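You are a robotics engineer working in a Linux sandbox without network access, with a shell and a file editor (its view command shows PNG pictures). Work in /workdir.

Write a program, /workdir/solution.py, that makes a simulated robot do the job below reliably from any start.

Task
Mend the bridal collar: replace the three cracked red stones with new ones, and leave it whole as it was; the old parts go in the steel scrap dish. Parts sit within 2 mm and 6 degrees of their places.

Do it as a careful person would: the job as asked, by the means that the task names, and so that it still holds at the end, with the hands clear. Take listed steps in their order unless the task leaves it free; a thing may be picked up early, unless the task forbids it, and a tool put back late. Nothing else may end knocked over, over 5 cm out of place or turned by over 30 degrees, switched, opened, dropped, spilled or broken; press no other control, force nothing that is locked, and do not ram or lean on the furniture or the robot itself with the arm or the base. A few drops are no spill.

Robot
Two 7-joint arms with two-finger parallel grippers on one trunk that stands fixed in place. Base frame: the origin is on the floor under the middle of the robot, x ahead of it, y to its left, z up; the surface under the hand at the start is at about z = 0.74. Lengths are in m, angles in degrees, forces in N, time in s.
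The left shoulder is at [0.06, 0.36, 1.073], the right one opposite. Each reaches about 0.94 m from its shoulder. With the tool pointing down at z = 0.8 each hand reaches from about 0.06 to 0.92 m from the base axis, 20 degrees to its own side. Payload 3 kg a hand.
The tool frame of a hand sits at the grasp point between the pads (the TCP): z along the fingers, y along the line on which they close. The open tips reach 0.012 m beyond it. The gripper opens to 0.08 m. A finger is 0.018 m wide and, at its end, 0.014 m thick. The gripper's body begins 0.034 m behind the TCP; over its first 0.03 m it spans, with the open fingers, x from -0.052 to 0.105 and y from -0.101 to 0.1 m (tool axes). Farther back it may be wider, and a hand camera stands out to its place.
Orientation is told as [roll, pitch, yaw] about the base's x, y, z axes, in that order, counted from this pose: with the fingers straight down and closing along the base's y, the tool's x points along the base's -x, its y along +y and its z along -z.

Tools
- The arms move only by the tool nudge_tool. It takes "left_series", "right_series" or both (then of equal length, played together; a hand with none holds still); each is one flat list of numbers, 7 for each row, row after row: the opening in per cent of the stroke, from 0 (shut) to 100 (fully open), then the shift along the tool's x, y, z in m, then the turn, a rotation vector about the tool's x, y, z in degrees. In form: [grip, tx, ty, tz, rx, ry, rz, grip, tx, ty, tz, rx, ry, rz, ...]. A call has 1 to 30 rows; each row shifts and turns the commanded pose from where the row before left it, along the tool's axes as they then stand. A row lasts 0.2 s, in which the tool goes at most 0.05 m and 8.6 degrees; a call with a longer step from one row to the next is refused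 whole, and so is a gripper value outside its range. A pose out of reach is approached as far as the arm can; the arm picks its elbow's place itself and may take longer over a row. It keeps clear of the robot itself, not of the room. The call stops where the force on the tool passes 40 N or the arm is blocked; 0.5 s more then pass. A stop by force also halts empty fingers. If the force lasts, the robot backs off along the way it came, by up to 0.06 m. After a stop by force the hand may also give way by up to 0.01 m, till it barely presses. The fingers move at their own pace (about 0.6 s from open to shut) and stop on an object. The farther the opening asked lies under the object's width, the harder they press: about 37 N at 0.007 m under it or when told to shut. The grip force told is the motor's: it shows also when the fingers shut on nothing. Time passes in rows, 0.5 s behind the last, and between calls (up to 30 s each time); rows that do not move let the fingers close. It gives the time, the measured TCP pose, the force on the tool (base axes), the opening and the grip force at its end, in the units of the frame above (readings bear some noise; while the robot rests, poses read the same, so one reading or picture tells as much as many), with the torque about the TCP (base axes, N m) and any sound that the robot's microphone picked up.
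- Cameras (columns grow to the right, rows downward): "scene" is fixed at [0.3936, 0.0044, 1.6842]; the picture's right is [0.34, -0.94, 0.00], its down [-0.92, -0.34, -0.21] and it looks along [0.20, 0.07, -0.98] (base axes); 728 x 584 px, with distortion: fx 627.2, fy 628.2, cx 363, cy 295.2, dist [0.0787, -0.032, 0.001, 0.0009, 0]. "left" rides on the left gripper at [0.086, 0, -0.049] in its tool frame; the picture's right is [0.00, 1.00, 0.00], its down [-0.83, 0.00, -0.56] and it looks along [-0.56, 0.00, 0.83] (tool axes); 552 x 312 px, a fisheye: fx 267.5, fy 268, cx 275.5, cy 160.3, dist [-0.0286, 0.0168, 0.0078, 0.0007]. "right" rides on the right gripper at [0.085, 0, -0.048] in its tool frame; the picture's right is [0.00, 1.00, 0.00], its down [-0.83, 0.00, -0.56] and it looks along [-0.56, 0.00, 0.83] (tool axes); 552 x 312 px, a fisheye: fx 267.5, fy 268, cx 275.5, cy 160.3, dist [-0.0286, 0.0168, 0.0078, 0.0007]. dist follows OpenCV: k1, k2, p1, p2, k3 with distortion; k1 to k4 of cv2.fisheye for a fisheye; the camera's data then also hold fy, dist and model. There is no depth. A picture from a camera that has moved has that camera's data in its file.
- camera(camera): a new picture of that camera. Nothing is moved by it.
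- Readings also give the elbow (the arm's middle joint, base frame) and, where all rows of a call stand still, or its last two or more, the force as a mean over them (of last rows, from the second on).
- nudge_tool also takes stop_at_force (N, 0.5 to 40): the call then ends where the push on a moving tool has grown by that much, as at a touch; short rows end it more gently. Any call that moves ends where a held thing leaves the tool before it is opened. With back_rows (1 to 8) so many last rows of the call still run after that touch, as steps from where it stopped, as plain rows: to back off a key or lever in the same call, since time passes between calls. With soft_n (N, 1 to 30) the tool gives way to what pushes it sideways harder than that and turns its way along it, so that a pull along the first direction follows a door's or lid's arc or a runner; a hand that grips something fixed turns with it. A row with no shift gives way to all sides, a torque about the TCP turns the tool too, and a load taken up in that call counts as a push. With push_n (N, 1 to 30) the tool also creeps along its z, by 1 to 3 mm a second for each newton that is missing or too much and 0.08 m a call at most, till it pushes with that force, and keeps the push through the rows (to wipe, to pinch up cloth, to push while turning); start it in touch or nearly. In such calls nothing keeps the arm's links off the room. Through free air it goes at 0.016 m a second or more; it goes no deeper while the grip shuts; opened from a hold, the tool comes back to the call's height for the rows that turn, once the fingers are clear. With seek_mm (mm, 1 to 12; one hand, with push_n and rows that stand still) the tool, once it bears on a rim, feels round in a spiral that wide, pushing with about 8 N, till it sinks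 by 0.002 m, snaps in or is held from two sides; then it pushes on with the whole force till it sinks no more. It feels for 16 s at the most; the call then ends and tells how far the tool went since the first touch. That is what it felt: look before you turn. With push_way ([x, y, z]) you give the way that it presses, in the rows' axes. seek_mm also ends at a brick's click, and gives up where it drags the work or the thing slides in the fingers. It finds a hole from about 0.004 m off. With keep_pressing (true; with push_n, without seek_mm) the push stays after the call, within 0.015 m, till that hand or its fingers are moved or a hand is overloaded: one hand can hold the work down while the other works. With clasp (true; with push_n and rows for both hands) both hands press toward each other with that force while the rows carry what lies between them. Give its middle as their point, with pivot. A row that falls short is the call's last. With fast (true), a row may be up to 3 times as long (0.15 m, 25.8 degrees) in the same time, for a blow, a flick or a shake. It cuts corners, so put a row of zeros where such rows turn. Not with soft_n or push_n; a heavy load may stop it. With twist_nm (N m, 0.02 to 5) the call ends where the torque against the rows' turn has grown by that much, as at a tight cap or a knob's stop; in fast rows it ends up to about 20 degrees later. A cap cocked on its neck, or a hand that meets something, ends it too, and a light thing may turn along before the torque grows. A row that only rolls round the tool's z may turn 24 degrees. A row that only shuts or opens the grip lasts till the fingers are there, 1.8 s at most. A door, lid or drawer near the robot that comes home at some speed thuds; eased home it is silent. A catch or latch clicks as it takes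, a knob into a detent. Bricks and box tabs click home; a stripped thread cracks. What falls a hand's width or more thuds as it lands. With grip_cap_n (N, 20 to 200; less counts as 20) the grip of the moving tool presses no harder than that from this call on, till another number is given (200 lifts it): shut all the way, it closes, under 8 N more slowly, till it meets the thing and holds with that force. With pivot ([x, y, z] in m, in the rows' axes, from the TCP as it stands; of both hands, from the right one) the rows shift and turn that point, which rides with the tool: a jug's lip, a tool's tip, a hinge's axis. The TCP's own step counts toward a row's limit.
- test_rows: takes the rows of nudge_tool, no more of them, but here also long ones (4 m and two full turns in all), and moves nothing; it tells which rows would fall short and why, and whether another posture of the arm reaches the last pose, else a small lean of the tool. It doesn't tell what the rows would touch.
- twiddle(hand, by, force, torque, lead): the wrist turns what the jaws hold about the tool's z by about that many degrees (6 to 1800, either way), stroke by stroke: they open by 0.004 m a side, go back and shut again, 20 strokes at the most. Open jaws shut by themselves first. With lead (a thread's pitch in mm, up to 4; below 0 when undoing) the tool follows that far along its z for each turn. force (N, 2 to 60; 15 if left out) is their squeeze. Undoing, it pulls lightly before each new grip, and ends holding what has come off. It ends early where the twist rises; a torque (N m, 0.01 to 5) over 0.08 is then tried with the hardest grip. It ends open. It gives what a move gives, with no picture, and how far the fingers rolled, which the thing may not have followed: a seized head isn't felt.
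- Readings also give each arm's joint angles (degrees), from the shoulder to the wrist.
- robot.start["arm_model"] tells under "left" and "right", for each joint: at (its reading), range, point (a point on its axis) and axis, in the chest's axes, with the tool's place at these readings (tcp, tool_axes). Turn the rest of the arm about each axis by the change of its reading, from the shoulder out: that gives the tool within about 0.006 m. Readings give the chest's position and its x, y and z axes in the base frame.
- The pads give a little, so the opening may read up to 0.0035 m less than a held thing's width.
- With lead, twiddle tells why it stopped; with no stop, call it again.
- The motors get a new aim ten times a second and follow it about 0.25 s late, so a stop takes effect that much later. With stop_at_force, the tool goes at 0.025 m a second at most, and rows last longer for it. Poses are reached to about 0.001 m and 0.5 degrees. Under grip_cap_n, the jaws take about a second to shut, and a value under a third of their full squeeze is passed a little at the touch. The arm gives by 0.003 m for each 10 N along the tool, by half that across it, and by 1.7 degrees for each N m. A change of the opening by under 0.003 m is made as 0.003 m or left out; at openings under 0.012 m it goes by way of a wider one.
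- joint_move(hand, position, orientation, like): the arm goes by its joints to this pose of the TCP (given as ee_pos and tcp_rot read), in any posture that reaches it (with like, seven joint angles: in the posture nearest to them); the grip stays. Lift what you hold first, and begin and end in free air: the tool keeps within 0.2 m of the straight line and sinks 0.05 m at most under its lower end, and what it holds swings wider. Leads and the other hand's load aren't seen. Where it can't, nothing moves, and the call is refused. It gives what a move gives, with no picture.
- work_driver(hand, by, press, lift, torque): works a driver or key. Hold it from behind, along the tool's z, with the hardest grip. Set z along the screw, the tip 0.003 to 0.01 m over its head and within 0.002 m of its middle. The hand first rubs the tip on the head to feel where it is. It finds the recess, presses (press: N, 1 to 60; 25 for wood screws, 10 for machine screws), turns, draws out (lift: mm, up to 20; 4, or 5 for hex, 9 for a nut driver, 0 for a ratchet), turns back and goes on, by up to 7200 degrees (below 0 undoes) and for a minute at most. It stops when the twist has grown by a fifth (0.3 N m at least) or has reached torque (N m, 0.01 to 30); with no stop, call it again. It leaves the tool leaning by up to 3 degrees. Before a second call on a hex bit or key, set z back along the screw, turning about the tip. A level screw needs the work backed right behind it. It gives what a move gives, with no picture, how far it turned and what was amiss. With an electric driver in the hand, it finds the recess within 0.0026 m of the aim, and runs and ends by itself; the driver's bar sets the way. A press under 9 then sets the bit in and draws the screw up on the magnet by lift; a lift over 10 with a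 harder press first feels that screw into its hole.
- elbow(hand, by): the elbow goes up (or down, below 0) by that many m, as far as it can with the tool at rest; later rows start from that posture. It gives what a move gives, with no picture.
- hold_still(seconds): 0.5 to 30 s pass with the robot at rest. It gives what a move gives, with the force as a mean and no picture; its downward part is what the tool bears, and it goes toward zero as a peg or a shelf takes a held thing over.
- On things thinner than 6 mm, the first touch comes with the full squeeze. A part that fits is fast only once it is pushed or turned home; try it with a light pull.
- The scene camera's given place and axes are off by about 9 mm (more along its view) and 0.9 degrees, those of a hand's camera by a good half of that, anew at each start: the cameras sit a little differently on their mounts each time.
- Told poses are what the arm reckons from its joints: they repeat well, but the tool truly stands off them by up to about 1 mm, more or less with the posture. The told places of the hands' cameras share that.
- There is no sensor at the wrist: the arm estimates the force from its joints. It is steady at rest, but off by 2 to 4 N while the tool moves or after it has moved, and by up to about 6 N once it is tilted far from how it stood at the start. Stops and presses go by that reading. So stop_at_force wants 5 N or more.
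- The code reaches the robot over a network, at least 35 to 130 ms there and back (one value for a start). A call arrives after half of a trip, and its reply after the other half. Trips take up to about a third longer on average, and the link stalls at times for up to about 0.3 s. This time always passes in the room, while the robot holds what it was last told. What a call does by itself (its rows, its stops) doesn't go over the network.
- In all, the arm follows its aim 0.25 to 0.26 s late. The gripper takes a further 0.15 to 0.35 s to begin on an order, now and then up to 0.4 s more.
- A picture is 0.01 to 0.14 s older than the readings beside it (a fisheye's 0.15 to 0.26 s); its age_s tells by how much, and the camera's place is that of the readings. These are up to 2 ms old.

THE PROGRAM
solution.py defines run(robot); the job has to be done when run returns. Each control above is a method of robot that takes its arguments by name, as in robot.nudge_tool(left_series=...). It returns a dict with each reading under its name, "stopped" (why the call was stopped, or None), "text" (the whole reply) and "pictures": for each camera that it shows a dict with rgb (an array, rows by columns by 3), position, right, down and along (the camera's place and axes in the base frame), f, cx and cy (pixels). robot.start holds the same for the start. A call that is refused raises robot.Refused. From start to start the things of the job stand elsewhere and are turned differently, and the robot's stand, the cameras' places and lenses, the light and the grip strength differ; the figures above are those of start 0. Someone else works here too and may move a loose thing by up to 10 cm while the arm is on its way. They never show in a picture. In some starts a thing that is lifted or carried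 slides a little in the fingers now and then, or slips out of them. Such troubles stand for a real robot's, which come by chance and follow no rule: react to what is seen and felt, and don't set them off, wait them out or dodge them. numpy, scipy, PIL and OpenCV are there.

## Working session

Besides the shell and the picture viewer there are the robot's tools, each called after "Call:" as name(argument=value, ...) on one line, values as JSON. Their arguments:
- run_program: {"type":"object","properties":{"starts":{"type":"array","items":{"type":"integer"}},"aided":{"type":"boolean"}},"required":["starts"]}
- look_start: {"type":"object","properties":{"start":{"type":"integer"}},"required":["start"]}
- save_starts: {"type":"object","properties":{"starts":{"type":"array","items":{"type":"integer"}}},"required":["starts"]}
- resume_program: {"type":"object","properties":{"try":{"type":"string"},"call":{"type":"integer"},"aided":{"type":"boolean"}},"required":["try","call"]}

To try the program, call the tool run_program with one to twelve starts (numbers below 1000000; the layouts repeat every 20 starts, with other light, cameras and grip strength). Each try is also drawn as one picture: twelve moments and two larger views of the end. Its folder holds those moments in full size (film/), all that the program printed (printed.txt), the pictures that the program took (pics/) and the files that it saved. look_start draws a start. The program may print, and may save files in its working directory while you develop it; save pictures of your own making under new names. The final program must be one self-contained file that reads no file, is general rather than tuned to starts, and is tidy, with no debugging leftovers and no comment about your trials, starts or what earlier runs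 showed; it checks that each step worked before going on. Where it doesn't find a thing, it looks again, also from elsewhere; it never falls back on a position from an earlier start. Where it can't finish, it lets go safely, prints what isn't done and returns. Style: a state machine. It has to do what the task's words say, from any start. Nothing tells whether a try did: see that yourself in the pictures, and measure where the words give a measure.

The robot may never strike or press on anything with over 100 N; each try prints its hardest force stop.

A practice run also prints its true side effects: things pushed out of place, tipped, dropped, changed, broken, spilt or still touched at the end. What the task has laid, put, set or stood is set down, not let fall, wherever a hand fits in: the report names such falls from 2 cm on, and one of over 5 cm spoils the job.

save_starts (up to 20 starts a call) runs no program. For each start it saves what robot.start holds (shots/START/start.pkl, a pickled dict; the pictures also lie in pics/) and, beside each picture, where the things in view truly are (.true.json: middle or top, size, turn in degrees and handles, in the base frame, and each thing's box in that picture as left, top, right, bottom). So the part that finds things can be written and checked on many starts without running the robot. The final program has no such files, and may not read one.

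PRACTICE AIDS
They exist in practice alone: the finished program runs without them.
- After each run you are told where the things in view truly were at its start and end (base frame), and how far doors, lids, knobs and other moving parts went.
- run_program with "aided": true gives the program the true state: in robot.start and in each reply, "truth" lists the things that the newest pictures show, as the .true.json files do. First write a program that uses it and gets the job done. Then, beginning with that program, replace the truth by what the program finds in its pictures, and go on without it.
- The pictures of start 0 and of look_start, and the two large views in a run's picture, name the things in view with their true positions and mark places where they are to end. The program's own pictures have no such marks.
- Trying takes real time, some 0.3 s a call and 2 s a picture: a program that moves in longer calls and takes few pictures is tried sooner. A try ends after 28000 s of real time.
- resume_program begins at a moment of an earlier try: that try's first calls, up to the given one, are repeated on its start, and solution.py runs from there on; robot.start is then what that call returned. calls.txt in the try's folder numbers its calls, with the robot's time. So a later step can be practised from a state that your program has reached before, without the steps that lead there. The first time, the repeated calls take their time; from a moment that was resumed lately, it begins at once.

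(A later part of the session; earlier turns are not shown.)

```bash
cd /workdir; ls; wc -l src/*; cat src/a_base.py src/b_vision.py
```

```text
dev
pics
runs
shots
solution.py
src
start0
v
  191 src/a_base.py
  385 src/b_vision.py
  336 src/c_motion.py
  389 src/d_job.py
 1301 total
"""Mend the bridal collar: pull the cracked red stones, scrap them, and click new ones in.

All seeing is done with the hand cameras, which are first calibrated on the collar itself.
Lengths are in m, angles in rad unless named in degrees, and places in the base frame.
"""
import re
from contextlib import suppress
from dataclasses import dataclass, field, replace
from enum import Enum, auto
from itertools import product

import cv2
import numpy as np
from scipy.optimize import least_squares, minimize
from scipy.spatial.transform import Rotation

HANDS = ("left", "right")
SIDE = {"left": 1, "right": -1}
UP = np.array([0.0, 0.0, 1.0])
DOWNWARD = np.diag([-1.0, 1.0, -1.0])       # tool axes at roll = pitch = yaw = 0
SHOULDER = {hand: np.array([0.06, 0.36 * SIDE[hand], 1.073]) for hand in HANDS}
STROKE = 0.08
AJAR = 0.026                                # the opening with which the fingers go round a stone
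TIP = 0.0123                                # the fingertips end this far beyond the TCP
DEPTH = 0.009                               # and the middle of a held stone lies this far beyond it
PITCHES = np.radians(range(-20, 41, 10))    # what the gripper's body allows close over the table
WRIST = 0.207                               # from the wrist's joints to the TCP
EASY_REACH = 0.675                          # from shoulder to wrist
PARKED = {"left": np.array([0.42, 0.40, 1.08]), "right": np.array([0.42, -0.34, 1.08])}
ELBOW_ROOM = {"left": 0.52, "right": 0.39}  # how far out an elbow may go: a wall stands close on the right
TOUCH = 5                                   # N
MOST_STEPS, MOST_SETBACKS = 300, 20

TABLE = 0.74
BOARD = TABLE + 0.009
DISH_FLOOR = BOARD + 0.004
SEATED = BOARD + 0.0105                     # height of the middle of a stone in its seat
HOVER = BOARD + 0.042                       # height at which a stone is carried, clear of everything
HALF = 0.008                                # from a stone's middle to its top, and to its peg's end
RING, PITCH = 0.088, np.radians(22)         # the collar's seats lie on this arc
PATTERN = "RWRGRGRWR"                       # red, white and green stones along it
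RED_SLOTS = [slot for slot, colour in enumerate(PATTERN) if colour == "R"]
CRACKED = 3
CRACK_LEVEL = 0.17                          # a gem is cracked if pale lines cover this share of its face
# Pairs of circles (radius, height over the stone's middle) that span gem, collet and peg.
STONE = np.array([[7.4, 4.4], [6.1, 7.8], [8.1, -4.8], [9.4, 3.7], [2.1, -4.8], [2.1, -8.6]]) / 1000


class Setback(Exception):
    """A step has failed in a way that a fresh look may mend."""


def unit(v):
    return v / np.linalg.norm(v, axis=-1, keepdims=True)


def norm(v):
    return np.linalg.norm(v, axis=-1)


def turn(vector):
    return Rotation.from_rotvec(vector).as_matrix()


def heading(angle):
    return np.stack([np.cos(angle), np.sin(angle), np.zeros_like(angle)], -1)


def at_height(point, z):
    return np.array([point[0], point[1], z])


def wrap(angle):
    return (angle + np.pi) % (2 * np.pi) - np.pi


def across(axis):
    """Two unit vectors square to the axis and to each other."""
    first = unit(np.cross(axis, UP if abs(axis[2]) < 0.9 else [1.0, 0.0, 0.0]))
    return np.array([first, np.cross(axis, first)])


def circle(count):
    return heading(np.arange(count) * 2 * np.pi / count)[:, :2]


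def grid(*ranges):
    return np.stack(np.meshgrid(*ranges, indexing="ij"), -1)


def attitude(yaw, lean=(0.0, 0.0)):
    """Tool axes: pointing down and turned by the yaw, then the wrist leaned over that way."""
    return turn([-lean[1], lean[0], 0.0]) @ turn(UP * yaw) @ DOWNWARD


def pitched(yaw, pitch):
    """Tool axes pitched about the closing line; a pitch over zero raises the camera."""
    return attitude(yaw, pitch * heading(yaw))


def ramp(x, low, high):
    return np.clip((x - low) / (high - low), 0, 1)


def disc(radius):
    return cv2.getStructuringElement(cv2.MORPH_ELLIPSE, (2 * int(radius) + 1,) * 2)


# ---------------------------------------------------------------- things

@dataclass
class Collar:
    pose: np.ndarray = None     # x, y of the arc's centre, and the bearing of the middle seat
    top = BOARD + 0.003
    radius = RING + 0.017

    def outward(self, slot):
        return heading(self.pose[2] + (np.asarray(slot) - 4) * PITCH)

    def middle(self):
        return at_height(self.pose, SEATED) + RING / 2 * self.outward(4)

    def seat(self, slot):
        """Where the middle of a stone is when it sits in this slot."""
        return at_height(self.pose, SEATED) + RING * self.outward(slot)

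    def distance(self, points):
        """Level distance from the band, below zero over it."""
        offset = points[..., :2] - self.pose[:2]
        past = abs(wrap(np.arctan2(offset[..., 1], offset[..., 0]) - self.pose[2])) - 4.45 * PITCH
        return np.maximum(abs(norm(offset) - RING) - 0.017, past * RING)


@dataclass
class Box:
    name: str
    half: tuple                 # half lengths of the sides
    top: float
    foot: float                 # the height at which a side that faces the camera stands out against the board
    pose: np.ndarray = None     # x, y, yaw

    @property
    def radius(self):
        return np.hypot(*self.half)

    def middle(self):
        return at_height(self.pose, self.top)

    def axes(self):
        return turn(UP * self.pose[2])[:2, :2]

    def local(self, points):
        return (points[..., :2] - self.pose[:2]) @ self.axes()

    def place(self, local, z):
        flat = self.pose[:2] + np.asarray(local) @ self.axes().T
        return np.concatenate([flat, np.broadcast_to(z, flat.shape[:-1])[..., None]], -1)

    def distance(self, points):
        """Level distance from the outline, below zero inside it."""
        over = abs(self.local(points)) - self.half
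        return norm(np.maximum(over, 0)) + np.minimum(over.max(-1), 0)


@dataclass(eq=False)
class Stone:
    middle: np.ndarray
    axis: np.ndarray = None     # from the peg to the gem; None until seen from close by
    kind: str = "unknown"       # "new", "cracked", "other", or "unknown" while its gem is hidden

    def tilt(self):
        """In degrees: 0 on its peg, 180 on its gem."""
        return np.degrees(np.arccos(np.clip(self.axis[2], -1, 1)))

    def rest_height(self):
        """How high its middle is over a flat top when it touches that, tilted as it is."""
        rims = np.array([[0.004, HALF], [0.009, 0.0037], [0.0083, -0.0045], [0.0022, -HALF]])
        return (rims[:, 0] * norm(self.axis[:2]) - rims[:, 1] * self.axis[2]).max()


@dataclass
class Camera:
    """How a camera sits on its hand, and the gains that take out its colour cast."""
    lens: np.ndarray
    axes: np.ndarray            # right, down and along as columns, in the tool frame
    gains: np.ndarray

    def moved(self, change):
        return Camera(self.lens + change[:3], self.axes @ turn(change[3:6]), self.gains)


# ---------------------------------------------------------------- seeing

class View:
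    """A picture of a hand camera with its geometry and its colour measures."""

    def __init__(self, camera, picture, tcp, tool, gap):
        self.taken, self.tcp, self.tool = (picture, tcp, tool, gap), tcp, tool
        self.at, self.axes = tcp + tool @ camera.lens, tool @ camera.axes
        self.focal = np.array([picture["f"], picture["fy"]])
        self.centre = np.array([picture["cx"], picture["cy"]])
        self.angles = np.linspace(0, 1.45, 300)
        self.bent = self.angles * np.polyval([*picture["dist"][::-1], 1], self.angles ** 2)
        self.rgb = cv2.GaussianBlur((picture["rgb"] * camera.gains).astype(np.float32), (0, 0), 0.6)
        r, g, b = cv2.split(self.rgb)
        self.red = (r - 1.7 * g + 0.7 * b) / (r + 12)
        self.green = (g - r) / (g + 12)
        self.gold = (g - b) / (g + 8)
        self.white = b / (np.maximum(r, g) + 8) * (b > 1.3 * np.percentile(b, 45))
        self.warm = ramp((r - b) / (r + 8), 0.1, 0.3)       # wood or gold
        self.clear = cv2.erode((self.rgb.max(2) > 4).astype(np.uint8), disc(2))
        finger = grid([-0.012, 0.012], [-0.002, 0.016], [TIP, -0.03]).reshape(-1, 3)
        link = grid([-0.015, 0.015], [0.0, 0.035], [-0.03]).reshape(-1, 3)
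        for side in (-1, 1):
            corners = (np.vstack([finger, link]) + [0, gap / 2, 0]) * [1, side, 1]
            cv2.fillConvexPoly(self.clear, cv2.convexHull(self.pixel(tcp + corners @ tool.T).astype(np.int32)), 0)

    def pixel(self, points):
        local = (points - self.at) @ self.axes
        radius = norm(local[..., :2]) + 1e-12
        bent = np.interp(np.arctan2(radius, local[..., 2]), self.angles, self.bent, right=9)
        return self.centre + self.focal * local[..., :2] * (bent / radius)[..., None]

    def ray(self, pixels):
        """Unit rays in the camera's own axes."""
        flat = (pixels - self.centre) / self.focal
        bent = norm(flat) + 1e-12
        angle = np.interp(bent, self.bent, self.angles)
        return np.concatenate([flat * (np.sin(angle) / bent)[..., None], np.cos(angle)[..., None]], -1)

    def sample(self, points, *images):
        """The images' values where a grid of points shows, and whether it shows at all."""
        where = self.pixel(points).astype(np.float32)
        seen = cv2.remap(self.clear, where, None, cv2.INTER_NEAREST) > 0
        return [cv2.remap(image, where, None, cv2.INTER_LINEAR) for image in images] + [seen]

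    def shows(self, point, margin=0.011):
        return self.sample((point + margin * circle(8) @ across(unit(point - self.at)))[None])[0].all()


def blobs(view, measure, level):
    """Convex patches where a colour measure is high: the ray to the middle of each, and its angular radius."""
    mask = (cv2.resize(measure, None, fx=2, fy=2) > level).astype(np.uint8)
    mask = cv2.morphologyEx(cv2.morphologyEx(mask, cv2.MORPH_OPEN, np.ones((3, 3))), cv2.MORPH_CLOSE, disc(3))
    for contour in cv2.findContours(mask, cv2.RETR_EXTERNAL, cv2.CHAIN_APPROX_SIMPLE)[0]:
        outline = (cv2.convexHull(contour)[:, 0] - 0.5) / 2
        if cv2.contourArea(outline.astype(np.float32)) < 12:
            continue
        rays = view.ray(outline)
        middle = unit(rays.mean(0))
        rays /= (rays @ middle)[:, None]
        after = np.roll(rays, -1, 0)
        areas = abs(np.cross(rays - middle, after - middle) @ middle) / 2
        yield unit(areas @ (rays + after + middle)), np.sqrt(areas.sum() / np.pi)


def gem_rise(slant):
    """How high over a stone's middle the centre of its gem seems to be, seen at this slant."""
    return np.interp(np.degrees(slant), [20, 35, 50, 65], [0.0042, 0.0047, 0.0052, 0.0055])


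@dataclass
class Gem:
    colour: str
    ray: np.ndarray             # in the camera's own axes
    place: np.ndarray           # of its stone's middle, if that sits in the collar
    error: float                # how far off that may be


def find_gems(view):
    """Red, green and white patches of the size that a gem in the collar would have."""
    gems = []
    for colour, measure, level, blur in (("R", view.red, 0.27, 1), ("G", view.green, 0.2, 1), ("W", view.white, 0.55, 2)):
        for ray, size in blobs(view, measure, level):
            way = view.axes @ ray
            slant = np.arccos(-way[2])
            if slant > 1.25:
                continue
            distance = (SEATED + gem_rise(slant) - view.at[2]) / way[2]
            place = view.at + distance * way
            share = size * distance / (0.0072 * np.cos(0.85 * slant) ** 0.45)
            if 0.62 < share < 1.25 and view.shows(place, 0.008):
                error = blur * (0.0001 + 0.0012 * distance + 0.003 * max(0.9 - share, 0)) / np.cos(slant)
                gems.append(Gem(colour, ray, at_height(place, SEATED), error))
    return gems


def match_gems(collar, gems, within):
    """Pairs of slot and gem that agree in colour and place."""
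    pairs = []
    for slot, (colour, seat) in enumerate(zip(PATTERN, collar.seat(range(9)))):
        near = [gem for gem in gems if gem.colour == colour and norm(gem.place - seat) < within + 3 * gem.error]
        if near:
            pairs.append((slot, min(near, key=lambda gem: norm(gem.place - seat))))
    return pairs


def fit_collar(collar, gems, limits=(0.012, 0.005, 0.002)):
    """The collar's pose refined on the gems about it, and the pairs that bear it out."""
    prior = collar.pose

    def misfit(pose):
        seats = Collar(pose).seat([slot for slot, _ in pairs])
        off = [(seat - gem.place)[:2] / gem.error for seat, (_, gem) in zip(seats, pairs)]
        return np.r_[np.ravel(off), (pose - prior) / [0.01, 0.01, 0.05]]

    for limit in limits:
        pairs = match_gems(collar, gems, limit)
        if len(pairs) < 2:
            return collar, []
        collar = Collar(least_squares(misfit, collar.pose, loss="soft_l1", x_scale=[0.001, 0.001, 0.01]).x)
    return collar, pairs


def snap_collar(rough, gems, turns=(0,)):
    """Like fit_collar, from a pose that may be 3 cm off, and turned by any of these degrees."""
    trials = [rough]
    for turned in (Collar(rough.pose + [0, 0, np.radians(by)]) for by in turns):
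        for slot, gem in match_gems(turned, gems, 0.03):
            trials.append(Collar(turned.pose + gem.place - turned.seat(slot)))
    best = max(trials, key=lambda trial: sum(0.02 - norm(gem.place - trial.seat(slot)) for slot, gem in match_gems(trial, gems, 0.012)))
    return fit_collar(best, gems, (0.012, 0.012))


def calibrate(camera, views, collar):
    """The camera, set on its hand so that all its views of the collar agree, and the collar as they show it."""
    seen = [(i, slot, gem.ray) for i, view in enumerate(views) for slot, gem in snap_collar(collar, find_gems(view))[1]]
    if len(seen) < 3.5 * len(views):
        raise Setback("too few gems were seen to calibrate a camera")
    index, slots, rays = map(np.array, zip(*seen))
    tcps, tools = np.array([view.tcp for view in views])[index], np.array([view.tool for view in views])[index]

    def misfit(p):
        trial, play = camera.moved(p), p[9:].reshape(-1, 3)     # each posture has a small error of its own
        ways = np.einsum("nij,nj->ni", tools @ trial.axes, rays)
        to_gem = Collar(p[6:9]).seat(slots) + gem_rise(np.arccos(-ways[:, 2]))[:, None] * UP
        to_gem -= tcps + tools @ trial.lens + play[index]
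        off = np.cross(to_gem, ways) / (0.0001 + 0.001 * norm(to_gem))[:, None]
        return np.r_[p[:3] / 0.006, p[3:6] / 0.009, p[9:] / 0.0004, off.ravel()]

    start = np.r_[np.zeros(6), collar.pose, np.zeros(3 * len(views))]
    fit = least_squares(misfit, start, loss="soft_l1", f_scale=1.5, x_scale=0.001)
    if np.percentile(abs(fit.fun), 85) > 2.5 or abs(fit.x[9:]).max() > 0.003:
        raise Setback("the views of the collar don't agree")
    return camera.moved(fit.x), Collar(fit.x[6:9])


FACE = grid(*[np.linspace(-0.0075, 0.0075, 41)] * 2)
FACE_MIDDLE = norm(FACE) < 0.005


def gem_faces(views, stone):
    """The face of a stone's gem as the best few of the views show it."""
    top = stone.middle + 0.0068 * stone.axis
    good = [view for view in views if unit(view.at - top) @ stone.axis > 0.55 and view.shows(top, 0.007)]
    good.sort(key=lambda view: norm(view.at - top) / (unit(view.at - top) @ stone.axis))
    return [view.sample(top + FACE @ across(stone.axis), view.rgb)[0] for view in good[:3]]


def crack_share(faces):
    """The share of a gem that thin pale lines cover; glints pass from view to view, cracks stay."""
    lines = [cv2.morphologyEx(face[..., 1] / (face[..., 0] + 5), cv2.MORPH_TOPHAT, disc(5)) for face in faces]
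    return np.percentile([(line[FACE_MIDDLE] > 0.1).mean() for line in lines], 35) if faces else 0.0


def kind_of(views, stone):
    faces = gem_faces(views, stone)
    if not faces:
        return "unknown"
    pixels = np.vstack([face[FACE_MIDDLE] for face in faces])
    r, g, b = pixels[np.argsort(pixels[:, 1] / (pixels[:, 0] + 5))[:len(pixels) // 3]].mean(0)
    if r - 1.7 * g + 0.7 * b < 0.35 * r or b - g > 0.19 * (r - g):
        return "other"
    return "cracked" if crack_share(faces) > CRACK_LEVEL else "new"


def stone_maps(view, points, step):
    """Over a grid of points: how much is gem, how much is stone of any part, and where each can be told."""
    red, gold, seen = view.sample(points, view.red, view.gold)
    fine, wide = disc(max(0.0012 / step, 1)), disc(0.012 / step)
    gem = ramp(cv2.morphologyEx(red, cv2.MORPH_CLOSE, fine), 0.12, 0.42)
    rich = cv2.morphologyEx(np.maximum(gold, 0.7 * gem - 0.1), cv2.MORPH_CLOSE, fine)
    lowest = cv2.erode(np.where(seen, cv2.GaussianBlur(rich, (0, 0), 0.001 / step), np.float32(1)), wide)
    ground = cv2.dilate(np.where(seen, lowest, np.float32(-1)), wide)
    body = np.maximum(ramp((rich - ground) / np.maximum(0.55 - ground, 0.1), 0.2, 0.75), gem)
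    return gem * seen, body * seen, seen, ramp(ground, 0.52, 0.42) * seen


def spot_stones(view, bench, middle, radius):
    """Places within a square about the middle where something like a loose stone shows, likeliest first."""
    collar, step = bench.collar, 0.0015
    span = np.arange(-radius - 0.03, radius + 0.03, step)
    points = grid(middle[0] + span, middle[1] + span, [BOARD + 0.005])[:, :, 0]
    gem, body, seen, _ = stone_maps(view, points, step)
    ways = unit(points - view.at)
    foot, waist, crown = (view.at + ways * ((z - view.at[2]) / ways[..., 2:]) for z in (BOARD, SEATED, SEATED + 0.005))
    wire = abs(norm(foot[..., :2] - collar.pose[:2]) - RING) < 0.012
    body = np.where(wire | (collar.distance(foot) < 0.001) | (collar.distance(waist) < -0.005), gem, body)
    for seat in collar.seat(bench.filled()):
        body[norm((crown - seat)[..., :2]) < 0.012] = 0
    reach = norm(grid(*[np.arange(-13, 14) * step] * 2))
    core, ring = reach < 0.008, (reach > 0.015) & (reach < 0.0195)
    score = cv2.filter2D(body.astype(np.float32), -1, core / core.sum() - ring / ring.sum())
    peaks = (score == cv2.dilate(score, disc(9))) & (score > 0.45) & (ways[..., 2] < -0.4)
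    peaks &= (abs(points - middle)[..., :2].max(-1) < radius) & (cv2.erode(seen.astype(np.uint8), disc(6)) > 0)
    return list(points[peaks][np.argsort(-score[peaks])])


class Patch:
    """The part of a view about a stone, against which a model of the stone is held."""
    STEP, WAYS, RIM = 0.0005, circle(24).astype(np.float32), circle(20)

    def __init__(self, view, middle, collar):
        self.at, self.distance = view.at, norm(middle - view.at)
        way = unit(middle - view.at)
        self.axes = np.vstack([across(way), way]).T
        flat = grid(*[np.arange(-64, 64) * self.STEP] * 2)
        points = middle + flat @ self.axes[:, :2].T
        *maps, telling = stone_maps(view, points, self.STEP)
        ways = unit(points - view.at)
        for z in (collar.top, SEATED + 0.004):      # gold can't be told from the collar's gold behind it
            telling = telling * (collar.distance(view.at + ways * ((z - view.at[2]) / ways[..., 2:])) > 0)
        maps.append(telling)
        self.gem, self.body, self.gem_weight, self.body_weight = (m[32:-32, 32:-32].ravel() for m in maps)
        self.extent = self.WAYS @ flat[32:-32, 32:-32].reshape(-1, 2).T.astype(np.float32)

    def misfit(self, middle, axis, blur):
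        rims = middle + STONE[:, 1, None, None] * axis + STONE[:, 0, None, None] * (self.RIM @ across(axis))
        local = (rims - self.at) @ self.axes
        flat = local[..., :2] * self.distance / local[..., 2:]
        extent = (flat.reshape(3, -1, 2) @ self.WAYS.T).max(1).astype(np.float32)
        gem, collet, peg = ramp((self.extent - extent[..., None]).max(1), blur, -blur)
        body, side = np.maximum(gem, collet), (self.at - middle) @ axis
        if side < 0:
            gem, body = gem * (1 - collet), body * (1 - peg)
        return np.r_[(gem - self.gem) * self.gem_weight, 0.7 * (body - self.body) * self.body_weight]


def settle(patches, middle, axis, blur, rounds, shifts=np.eye(3), tilting=False):
    """Move the model stone along the given ways towards what the patches show: misfit, middle and axis."""
    count = len(shifts) + 2 * tilting

    def moved(step):
        swing = step[-2:] @ across(axis) / HALF if tilting else 0
        return middle + step[:len(shifts)] @ shifts, unit(axis + swing)

    def misfit(step):
        return np.concatenate([patch.misfit(*moved(step), blur) for patch in patches])

    for _ in range(rounds):
        here = misfit(np.zeros(count))
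        slopes = np.array([(misfit(step) - here) / 0.0002 for step in np.eye(count) * 0.0002])
        normal = slopes @ slopes.T
        step = -np.linalg.solve(normal + np.eye(count) * (0.001 * np.trace(normal) + 1), slopes @ here)
        middle, axis = moved(step * min(1, 0.003 / (abs(step).max() + 1e-9)))
    return (misfit(np.zeros(count)) ** 2).sum() / (900 * len(patches)), middle, axis


def fit_stone(views, guess, collar):
    """The stone that several views show near the guess, however it lies; None if they show none."""
    guess = settle([Patch(view, guess, collar) for view in views], guess, UP, 0.004, 4)[1]
    patches = [Patch(view, guess, collar) for view in views]
    axes = [UP, -UP] + [np.r_[np.sin(t) * way, np.cos(t)] for t in np.radians([40, 90, 135]) for way in circle(6)]
    rough = sorted((settle(patches, guess, axis, 0.0015, 2, tilting=True) for axis in axes), key=lambda fit: fit[0])
    fine = [settle(patches, *fit[1:], 0.0008, 8, tilting=True) for fit in rough[:3]]
    cost, middle, axis = min(fine, key=lambda fit: fit[0])
    if cost > 0.24 or not TABLE + 0.003 < middle[2] < BOARD + 0.03 or min(p.body.sum() for p in patches) < 300:
        return None
    if abs(axis[2]) > 0.96:
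        _, middle, axis = settle(patches, middle, UP * np.sign(axis[2]), 0.0008, 3)
    return Stone(middle, axis, kind_of(views, Stone(middle, axis)))


def follow_stone(view, stone, collar, shifts, gem_only=False):
    """How far along the given ways one view shows a known stone to be off; None if it doesn't show it."""
    patch = Patch(view, stone.middle, collar)
    if gem_only:
        patch.body_weight = patch.body_weight * 0
    middle = settle([patch], stone.middle, stone.axis, 0.002, 3, shifts)[1]
    cost, middle, _ = settle([patch], middle, stone.axis, 0.0008, 4, shifts)
    if cost > 0.3 or (patch.gem if gem_only else patch.body).sum() < 150 or norm(middle - stone.middle) > 0.006:
        return None
    return middle - stone.middle


def shows_stone(view, stone):
    """Whether the colours of a stone show all over the place where it should be."""
    points = stone.middle + 0.005 * circle(16) @ across(unit(stone.middle - view.at))
    red, gold, _ = view.sample(points[None], view.red, view.gold)
    return ((red > 0.27) | (gold > 0.45)).mean() > 0.6


def board_colour(view, board):
    floor = board.place(grid(*[np.linspace(-half, half, 40) for half in board.half]), BOARD)
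    rgb, warm, seen = view.sample(floor, view.rgb, view.warm)
    bare = seen & (warm < 0.7)
    if bare.sum() < 20:
        raise Setback("the board isn't in view")
    return np.percentile(rgb[bare], 40, axis=0)


def steeliness(view, board):
    """High where the picture is grey, and lighter than the board."""
    return (ramp(view.rgb.mean(2) / board_colour(view, board).mean(), 1.15, 1.5) * (1 - view.warm)).astype(np.float32)


def locate(shape, views, measures, middle, radius, yaws):
    """Search about the middle for the shape, over which the measures are high; None if it isn't there."""
    step = 0.004
    span = np.arange(-radius - shape.radius, radius + shape.radius, step)
    points = grid(middle[0] + span, middle[1] + span, [shape.top])[:, :, 0]
    total, weight = 0, 1e-9
    for view, measure in zip(views, measures):
        values, seen = view.sample(points, measure)
        share = seen * unit(view.at - points)[..., 2] ** 6
        total, weight = total + share * (values - 0.5), weight + share
    picture, near = (total / weight).astype(np.float32), abs(points[..., :2] - middle[:2]).max(-1) < radius
    size = int((shape.radius + 0.016) / step)
    cells, best, found = grid(*[np.arange(-size, size + 1) * step] * 2), 0.42, None
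    for yaw in np.radians(yaws):
        distance = replace(shape, pose=np.array([0, 0, yaw])).distance(cells)
        inside, outside = (distance < 0) & (distance > -0.03), (distance > 0) & (distance < 0.016)
        score = near * cv2.filter2D(picture, -1, inside / inside.sum() - outside / outside.sum())
        if score.max() > best:
            best, found = score.max(), replace(shape, pose=np.r_[points.reshape(-1, 3)[score.argmax(), :2], yaw])
    return found


def edge_contrast(box, view, measure, width):
    """Along each side, by how much the measure is higher inside the box's outline than outside, and where that shows."""
    normals = np.array([[1, 0], [0, 1], [-1, 0], [0, -1]])[:, None]
    edges = (normals + np.linspace(-0.85, 0.85, 24)[:, None] * normals[..., ::-1]) * box.half
    heights = np.where(((box.local(view.at) - edges) * normals).sum(-1) > 0, box.foot, box.top)
    values, seen = zip(*(view.sample(box.place(edges + d * width * normals, heights), measure)
                         for d in (-1, -0.4, 0.4, 1)))
    return (values[0] + values[1] - values[2] - values[3]) / 2 * (seen[0] & seen[3]), seen[0] & seen[3]


def trim_box(box, views, measures):
    """The box with its edges set on the outline that the views show."""
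    scale = np.array([0.001, 0.001, 0.001 / max(box.half)])

    def dullness(step, start, width):
        trial = replace(box, pose=start + step * scale)
        return -sum(edge_contrast(trial, view, measure, width)[0].sum() for view, measure in zip(views, measures))

    for width in (0.008, 0.002):
        options = {"initial_simplex": np.vstack([np.zeros(3), np.eye(3) * width * 600]), "xatol": 0.1, "fatol": 0.5}
        step = minimize(dullness, np.zeros(3), (box.pose, width), "Nelder-Mead", options=options).x
        box = replace(box, pose=box.pose + step * scale)
    return box


def follow_dish(dish, view):
    """The dish set on its bright rim in a view from close above."""
    light = np.log(view.rgb.mean(2) + 5)
    dish = trim_box(dish, [view], [light])
    contrast, seen = edge_contrast(dish, view, light, 0.003)
    if ((contrast > 0.1).sum(1) >= np.maximum(0.6 * seen.sum(1), 6)).sum() < 3:
        raise Setback("the dish isn't where it was")
    return dish


def find_box(box, views, measures, middle, radius):
    found = locate(box, views, measures, middle, radius, range(-90, 90, 3 if box.radius > 0.1 else 6))
    if found is None:
        raise Setback(f"the {box.name} isn't to be seen")
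    return trim_box(found, views, measures)


def find_collar(views, middle, radius):
    rough = locate(Collar(), views, [view.warm for view in views], middle, radius, range(0, 360, 5))
    if rough is None:
        raise Setback("the collar isn't to be seen")
    collar, pairs = snap_collar(rough, [gem for view in views for gem in find_gems(view)], range(-60, 61, 4))
    return collar if len(pairs) > 3 else rough
```

```bash
cd /workdir; cat src/c_motion.py
```

```text
# ---------------------------------------------------------------- the room

def hand_points(gap):
    """Points on the outside of a hand, in its tool frame."""
    def points(*ranges):
        return grid(*ranges).reshape(-1, 3)

    finger = np.vstack([points([-0.007, 0, 0.007], [0, 0.006, 0.012], [TIP]),
                        points([-0.009, 0, 0.009], [0, 0.007, 0.0145], [TIP - 0.003, 0.002, -0.007]),
                        points([-0.012, 0.012], [0, 0.012, 0.025], [-0.02])]) + [0, gap / 2, 0]
    body = points(np.linspace(-0.052, 0.052, 5), np.linspace(-0.1, 0.1, 13), [-0.034])
    camera = points([0.08, 0.107], np.linspace(-0.03, 0.03, 5), [-0.034])
    wrist = points([-0.06, 0.06], [-0.1, 0.1], [-0.07, -0.2])
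    return np.vstack([finger, finger * [1, -1, 1], body, camera, wrist])


@dataclass
class Bench:
    """What is known of the things on the table."""
    board: Box = None
    collar: Collar = None
    block: Box = None
    dish: Box = None
    slots: dict = field(default_factory=dict)   # red slot: "sound", "cracked", "empty" or "placed" (not clicked)
    loose: list = field(default_factory=list)   # stones that lie about
    scrap: list = field(default_factory=list)   # places of the stones in the dish, in its own frame

    def slots_that_are(self, *states):
        return [slot for slot, state in self.slots.items() if state in states]

    def filled(self):
        return [slot for slot in range(9) if self.slots.get(slot) != "empty"]

    def boxes(self):
        return [box for box in (self.block, self.board) if box]

    def floor(self, point):
        """The height of the top that lies under a point."""
        if self.dish and self.dish.distance(point) < 0:
            return DISH_FLOOR
        return next((box.top for box in self.boxes() if box.distance(point) < 0), TABLE)

    def clearance(self, poses, gap, but=None):
        """The room that is left round a hand at each pose, one stone aside; room from above counts threefold."""
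        if not self.collar:
            return np.ones(len(poses))
        tcps, tools = map(np.array, zip(*poses))
        points = tcps[:, None] + hand_points(gap) @ tools.transpose(0, 2, 1)
        z = points[..., 2]
        stones = [Stone(seat, UP) for seat in self.collar.seat(self.filled())] + self.loose
        prisms = [(-1, TABLE), (self.collar.distance(points), self.collar.top)]
        prisms += [(box.distance(points) - (0.004 if box is self.board else 0), box.top) for box in self.boxes()]
        if self.dish:
            edge = self.dish.distance(points)
            prisms += [(edge, DISH_FLOOR), (abs(edge + 0.003) - 0.003, self.dish.top)]
            stones += [Stone(self.dish.place(spot, DISH_FLOOR + HALF)) for spot in self.scrap]
        for stone in (stone for stone in stones if stone is not but):
            radius = 0.013 if stone.axis is None else 0.0095
            prisms.append((norm((points - stone.middle)[..., :2]) - radius, stone.middle[2] + 0.009))
        card = self.board.half[0] + 0.02 + 0.58 * (z - TABLE) - self.board.local(points)[..., 0]
        return np.min([card.min(1)] + [np.maximum(edge, 3 * (z - top)).min(1) for edge, top in prisms], axis=0)


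# ---------------------------------------------------------------- moving

class Arm:
    """One arm: its last readings, its camera, and the stone that it holds (in the tool frame)."""

    def __init__(self, robot, hand):
        self.robot, self.hand, self.side = robot, hand, SIDE[hand]
        self.opening, self.held, self.sounds, self.calibrated = STROKE, None, [], False
        self.read(robot.start)
        picture = robot.camera(camera=hand)["pictures"][hand]
        axes = Rotation.from_matrix(self.tool.T @ np.transpose([picture[way] for way in ("right", "down", "along")]))
        self.camera = Camera((picture["position"] - self.tcp) @ self.tool, axes.as_matrix(), np.ones(3))

    def read(self, reply):
        self.tcp = np.array(reply[self.hand + "_ee_pos"])
        self.tool = Rotation.from_euler("xyz", reply[self.hand + "_tcp_rot"], degrees=True).as_matrix() @ DOWNWARD
        self.gap, self.elbow = reply[self.hand + "_finger_gap"], np.array(reply[self.hand + "_elbow"])
        self.force = np.array(reply.get(self.hand + "_mean force", reply[self.hand + "_wrist_force"]))
        heard = " ".join(line for line in reply["text"].splitlines() if line.startswith("heard"))
        self.sounds += re.findall(r"pop|snap", heard)

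    def look(self):
        picture = self.robot.camera(camera=self.hand)["pictures"][self.hand]
        return View(self.camera, picture, self.tcp, self.tool, self.gap)

    def bearings(self, tool):
        """The yaw and the lean of a tool, as attitude takes them, with the yaw in this wrist's range."""
        back = -tool[:, 2]
        lean = back[:2] * np.arctan2(norm(back[:2]), back[2]) / (norm(back[:2]) + 1e-12)
        spin, middle = attitude(0, lean).T @ tool, -self.side * np.pi / 3
        return np.r_[middle + wrap(np.arctan2(spin[0, 1], spin[0, 0]) - middle), lean]

    def stretch(self, tcp, tool=DOWNWARD):
        """How far the arm has to reach from its shoulder to its wrist."""
        span = tcp - WRIST * tool[:, 2] - SHOULDER[self.hand]
        return np.hypot(norm(np.cross(span, tool[:, 2])) - 0.088, span @ tool[:, 2])

    def strain(self, tcp, tool):
        """Zero for an easy pose; over 1 for one that is too far or too near, or bends or twists the wrist too much."""
        way, stretch = unit((tcp - SHOULDER[self.hand])[:2]), self.stretch(tcp, tool)
        yaw, *lean = np.degrees(self.bearings(tool))
        bend = 115 * stretch - 25 + way @ lean
        twist = abs(self.side * (yaw - np.degrees(np.arctan2(way[1], way[0]))) + 45) + abs([-way[1], way[0]] @ np.array(lean))
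        return max(0, (stretch - EASY_REACH) / 0.04, (0.4 - stretch) / 0.12, (15 - bend) / 35, (twist - 70) / 70)

    def sweep(self, poses, step=0.04):
        """Poses a row apart, from the present one through the given ones."""
        corners, path = [np.r_[tcp, self.bearings(tool)] for tcp, tool in [(self.tcp, self.tool), *poses]], []
        for start, end in zip(corners, corners[1:]):
            rows = int(np.ceil(max(norm((end - start)[:3]) / step, norm((end - start)[3:]) / np.radians(7.5))))
            path += [(row[:3], attitude(row[3], row[4:])) for row in np.linspace(start, end, rows + 1)[1:]]
        return path

    def follow(self, path, rest=1, **options):
        """Go along the path and rest for some rows; returns why the arm was stopped, if it was."""
        steps = [np.r_[(tcp - tcp0) @ tool0, Rotation.from_matrix(tool0.T @ tool).as_rotvec(degrees=True)]
                 for (tcp0, tool0), (tcp, tool) in zip([(self.tcp, self.tool), *path], path)]
        rows = [np.r_[100 * self.opening / STROKE, step] for step in steps + [np.zeros(6)] * rest]
        for first in range(0, len(rows), 30):
            reply = self.robot.nudge_tool(**{self.hand + "_series": np.ravel(rows[first:first + 30]).tolist()},
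                                          **options)
            self.read(reply)
            if self.held and self.gap < 0.012:
                self.held = None
                raise Setback("a stone has slipped out of the fingers")
            if reply["stopped"]:
                return reply["stopped"]
        return None

    def mind_elbow(self):
        """Raise the elbow if it has swung aside; returns for how many rows it can't come too far out."""
        shoulder = SHOULDER[self.hand]
        outward = self.side * unit(np.cross(UP, self.tcp - WRIST * self.tool[:, 2] - shoulder))
        swung = (self.elbow - shoulder) @ outward
        if abs(swung) > 0.07 or (swung > 0.01 and self.side * self.elbow[1] > ELBOW_ROOM[self.hand] - 0.04):
            self.read(self.robot.elbow(hand=self.hand, by=0.3))
        return int(np.clip((ELBOW_ROOM[self.hand] - self.side * self.elbow[1]) / 0.01, 3, 15))

    def move(self, path, rest=1):
        stopped = self.follow(path, rest)
        if stopped:
            raise Setback(f"the {self.hand} arm was {stopped}")

    def go(self, tcp, tool=None, step=0.04, rest=1):
        self.move(self.sweep([(tcp, self.tool if tool is None else tool)], step), rest)

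    def creep(self, tcp, step):
        """Go there unless something is touched; a touch counts if it is felt twice at the same height."""
        for _ in range(4):
            before = self.tcp[2]
            if not self.follow(self.sweep([(tcp, self.tool)], step), stop_at_force=TOUCH):
                return True
            if before - self.tcp[2] < 0.001 or self.tcp[2] - tcp[2] < 0.002:
                break
        return False

    def lower(self, tcp, past=0.0):
        """Come down to the place and so far past it, in stages; returns how far above it the hand stays."""
        for height, step in ((0.014, 0.004), (0.007, 0.002), (-past, 0.0012)):
            if self.tcp[2] > tcp[2] + height and not self.creep(tcp + height * UP, step):
                break
        return self.tcp[2] - tcp[2]

    def rise(self):
        """Go straight up to the height at which stones are carried."""
        self.go(at_height(self.tcp, max(self.tcp[2], HOVER - DEPTH * self.tool[2, 2])), step=0.01)

    def set_fingers(self, opening):
        self.opening, self.held = opening, None
        self.follow([])

    def grasp(self, stone):
        self.set_fingers(0)
        if not 0.014 < self.gap < 0.021:
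            raise Setback("the fingers didn't close on the stone")
        self.held = Stone((stone.middle - self.tcp) @ self.tool * [1, 0, 1], stone.axis @ self.tool, stone.kind)

    def load(self):
        """The held stone in the base frame."""
        return Stone(self.tcp + self.tool @ self.held.middle, self.tool @ self.held.axis, self.held.kind)


class Rig:
    """Moves one arm at a time clear of the things on the bench, while the other waits aside."""

    def __init__(self, robot, bench):
        self.arms, self.bench = [Arm(robot, hand) for hand in HANDS], bench
        self.swing = 0.0            # turns every view, so that a second look is taken from elsewhere

    def travel(self, tcp, tool, opening=None):
        """Take the hand to the pose by the lowest way that is clear."""
        arm = self.arm
        ends = [(arm.tcp, arm.tool), (tcp, tool)]
        arm.opening = arm.opening if opening is None else opening
        gap = max(arm.gap, arm.opening)
        needed = min(0.015, self.bench.clearance(ends, gap).min() - 0.002)
        detours = [[(at_height(end, max(end[2], height)) - [back, 0, 0], axes) for end, axes in ends]
                   for height, back in product((0.8, 0.82, 0.86, 0.92), (0, 0.04, 0.1))]
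        for detour in [[]] + detours:
            if self.bench.clearance(ends + arm.sweep(detour + ends[1:], 0.01), gap).min() >= needed:
                break
        else:
            raise Setback(f"there is no clear way for the {arm.hand} hand")
        path = arm.sweep(detour + ends[1:])
        while path:
            rows = arm.mind_elbow()
            arm.move(path[:rows], rest=int(rows >= len(path)))
            path = path[rows:]
        if norm(arm.tcp - tcp) > 0.003:
            arm.go(tcp, tool)
        if norm(arm.tcp - tcp) > 0.006 or norm(arm.tool - tool).max() > 0.06:
            raise Setback(f"the {arm.hand} hand doesn't reach its place")

    def park(self, arm):
        self.arm = arm
        if norm(arm.tcp - PARKED[arm.hand]) > 0.01:
            self.travel(PARKED[arm.hand], DOWNWARD)

    def use(self, arm):
        self.park(next(other for other in self.arms if other is not arm))
        self.arm = arm

    def best_arm(self, *places):
        """The arm that reaches the first place, and the others too if one does; the left one if both do."""
        return min(self.arms, key=lambda arm: [max(arm.stretch(place), EASY_REACH) for place in places])

    def view(self, target, distance, lean=(20, 0), yaw=0):
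        """Look towards the target from about that far, with the hand leaned and turned by these degrees."""
        arm, tool = self.arm, attitude(np.radians(yaw) + self.swing, np.radians(lean))
        tcp = target - tool @ (arm.camera.lens + distance * arm.camera.axes[:, 2])
        for _ in range(60):
            if arm.stretch(tcp, tool) > EASY_REACH + 0.01:
                tcp = tcp + 0.005 * unit(at_height(SHOULDER[arm.hand] - tcp, 0))
            elif self.bench.clearance([(tcp, tool)], STROKE)[0] < 0.025:
                tcp = tcp + [-0.003, 0, 0.003]
        self.travel(tcp, tool, STROKE)
        return arm.look()

    def peer(self, target, offset):
        """Look at the target with the lens at this offset from it, or as near to there as the hand gets."""
        arm, lens = self.arm, target + turn(2 * self.swing * UP) @ offset
        tools = np.array([pitched(yaw, pitch) for yaw, pitch in product(np.radians(range(0, 360, 15)), PITCHES[1:])])
        turns = np.array([norm(arm.bearings(tool) - arm.bearings(arm.tool)) for tool in tools])
        for _ in range(15):
            right, down, along = (unit(target - lens) @ tools @ arm.camera.axes).T
            aside = (np.arctan2(right, along) / 0.6) ** 2 + (np.arctan2(down, along) / 0.2 + 0.45) ** 2
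            poses = [(lens - tool @ arm.camera.lens, tool) for tool in tools]
            costs = np.where(aside < 1.5, aside + 0.5 * turns, np.inf)
            costs[self.bench.clearance(poses, STROKE) < 0.02] = np.inf
            strains = np.array([arm.strain(*pose) for pose in poses])
            costs = np.where(strains < 0.8, costs + 2 * strains ** 2, np.inf)
            if costs.min() < np.inf:
                self.travel(*poses[costs.argmin()], None if arm.held else STROKE)
                return arm.look()
            lens = lens + 0.01 * unit(SHOULDER[arm.hand] - lens) + 0.003 * UP
        raise Setback(f"the {arm.hand} hand can't look there")


# ---------------------------------------------------------------- planning

def righting(axis):
    """For a stone held with this axis: the pitch that brings it nearest to upright, and the tilt that stays."""
    wanted, low, high = np.arctan2(axis[0], -axis[2]), PITCHES[0], PITCHES[-1]
    pitch = np.clip((low + high) / 2 + wrap(wanted - (low + high) / 2), low, high)
    return pitch, abs(wrap(wanted - pitch))


def resting_pose(held, spot, floor, tool):
    """The pose in which the held stone touches the floor at this spot."""
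    return at_height(spot, floor + Stone(spot, tool @ held.axis).rest_height()) - tool @ held.middle, tool


def best_pose(arm, bench, poses, costs, but=None, ample=0.004):
    """The index of the pose with the best room for the fingers, at the least strain and cost (in mm of room)."""
    strains = np.array([arm.strain(*pose) for pose in poses])
    fit = np.flatnonzero(strains < 1)
    if len(fit):
        room = bench.clearance([poses[i] for i in fit], AJAR, but)
        best = np.argmax(1000 * np.minimum(room, ample) - strains[fit] ** 2 - np.asarray(costs)[fit])
        if room[best] > -0.002:
            return fit[best]
    raise Setback(f"the {arm.hand} hand has no room or no reach there")


def grasp_pose(arm, bench, stone, turning):
    """Where to take a loose stone by its collet; if turning, so that it can be brought far towards upright."""
    if abs(stone.axis[2]) > 0.96:
        yaws = np.radians(range(0, 360, 10))
    else:
        yaws = np.arctan2(stone.axis[1], stone.axis[0]) + np.radians([-6, 0, 6, 174, 180, 186])
    poses, costs = [], []
    for yaw, pitch in product(yaws, PITCHES if turning else [0.0]):
        tool = pitched(yaw, pitch)
        axis = stone.axis @ tool
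        next_pitch, tilt = righting(axis) if turning else (0.0, 0.0)
        lowest = (hand_points(AJAR) @ pitched(0, next_pitch)[2]).min()
        cost = 12 * tilt + 6 * abs(axis[1]) + (pitch - 0.1) ** 2 + (next_pitch - 0.1) ** 2
        for offset, depth in product((-3.5, -2, 0, 2, 3.5), (-1.5, 0, 1.5)):
            held = Stone(np.array([offset / 1000, 0, DEPTH + depth / 1000]), axis)
            spare = resting_pose(held, np.zeros(3), 0, pitched(0, next_pitch))[0][2] + lowest
            poses.append((stone.middle - tool @ held.middle, tool))
            costs.append(cost + 0.04 * offset ** 2 + 0.15 * abs(depth) + 1000 * max(0.001 - spare, 0))
    return poses[best_pose(arm, bench, poses, costs, stone)]


def seat_tool(arm, bench, slot):
    """The tool axes for work on a slot: the fingers close across the band, and the camera is over other gems."""
    bearing = bench.collar.pose[2] + (slot - 4) * PITCH
    tools = [attitude(bearing + way * np.pi / 2) for way in (-1, 1)]
    poses = [(bench.collar.seat(slot) + 0.02 * UP, tool) for tool in tools]
    return tools[best_pose(arm, bench, poses, [-0.4 * min(gems, 3) for gems in (8 - slot, slot)])]


def staging_pose(rig, spots):
    """Where to set the held stone down as near to upright as may be: at a free spot that both arms reach."""
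    arm, bench, poses, costs = rig.arm, rig.bench, [], []
    for spot in spots:
        crowding = max([0.08 - norm((stone.middle - spot)[:2]) for stone in bench.loose] + [0])
        beyond = max(max(other.stretch(spot) for other in rig.arms) - EASY_REACH + 0.03, 0)
        for yaw in np.radians(range(0, 360, 30)):
            poses.append(resting_pose(arm.held, spot, bench.floor(spot), pitched(yaw, righting(arm.held.axis)[0])))
            costs.append(200 * crowding + 200 * beyond + 3 * norm(spot - arm.tcp))
    return poses[best_pose(arm, bench, poses, costs)]


def scrap_pose(arm, bench):
    """Where to set the held stone down in the dish, beside those that are there."""
    spots = grid([-0.012, 0, 0.012], [-0.027, 0, 0.027]).reshape(-1, 2)
    spots = [spot for spot in spots if all(norm(spot - other) > 0.022 for other in bench.scrap)] or spots
    options = list(product(spots, bench.dish.pose[2] + np.radians([0, 90, 180, 270])))
    poses = [resting_pose(arm.held, bench.dish.place(spot, 0), DISH_FLOOR, attitude(yaw)) for spot, yaw in options]
    return poses[best_pose(arm, bench, poses, [20 * abs(spot[0]) for spot, _ in options], ample=0.008)]
```

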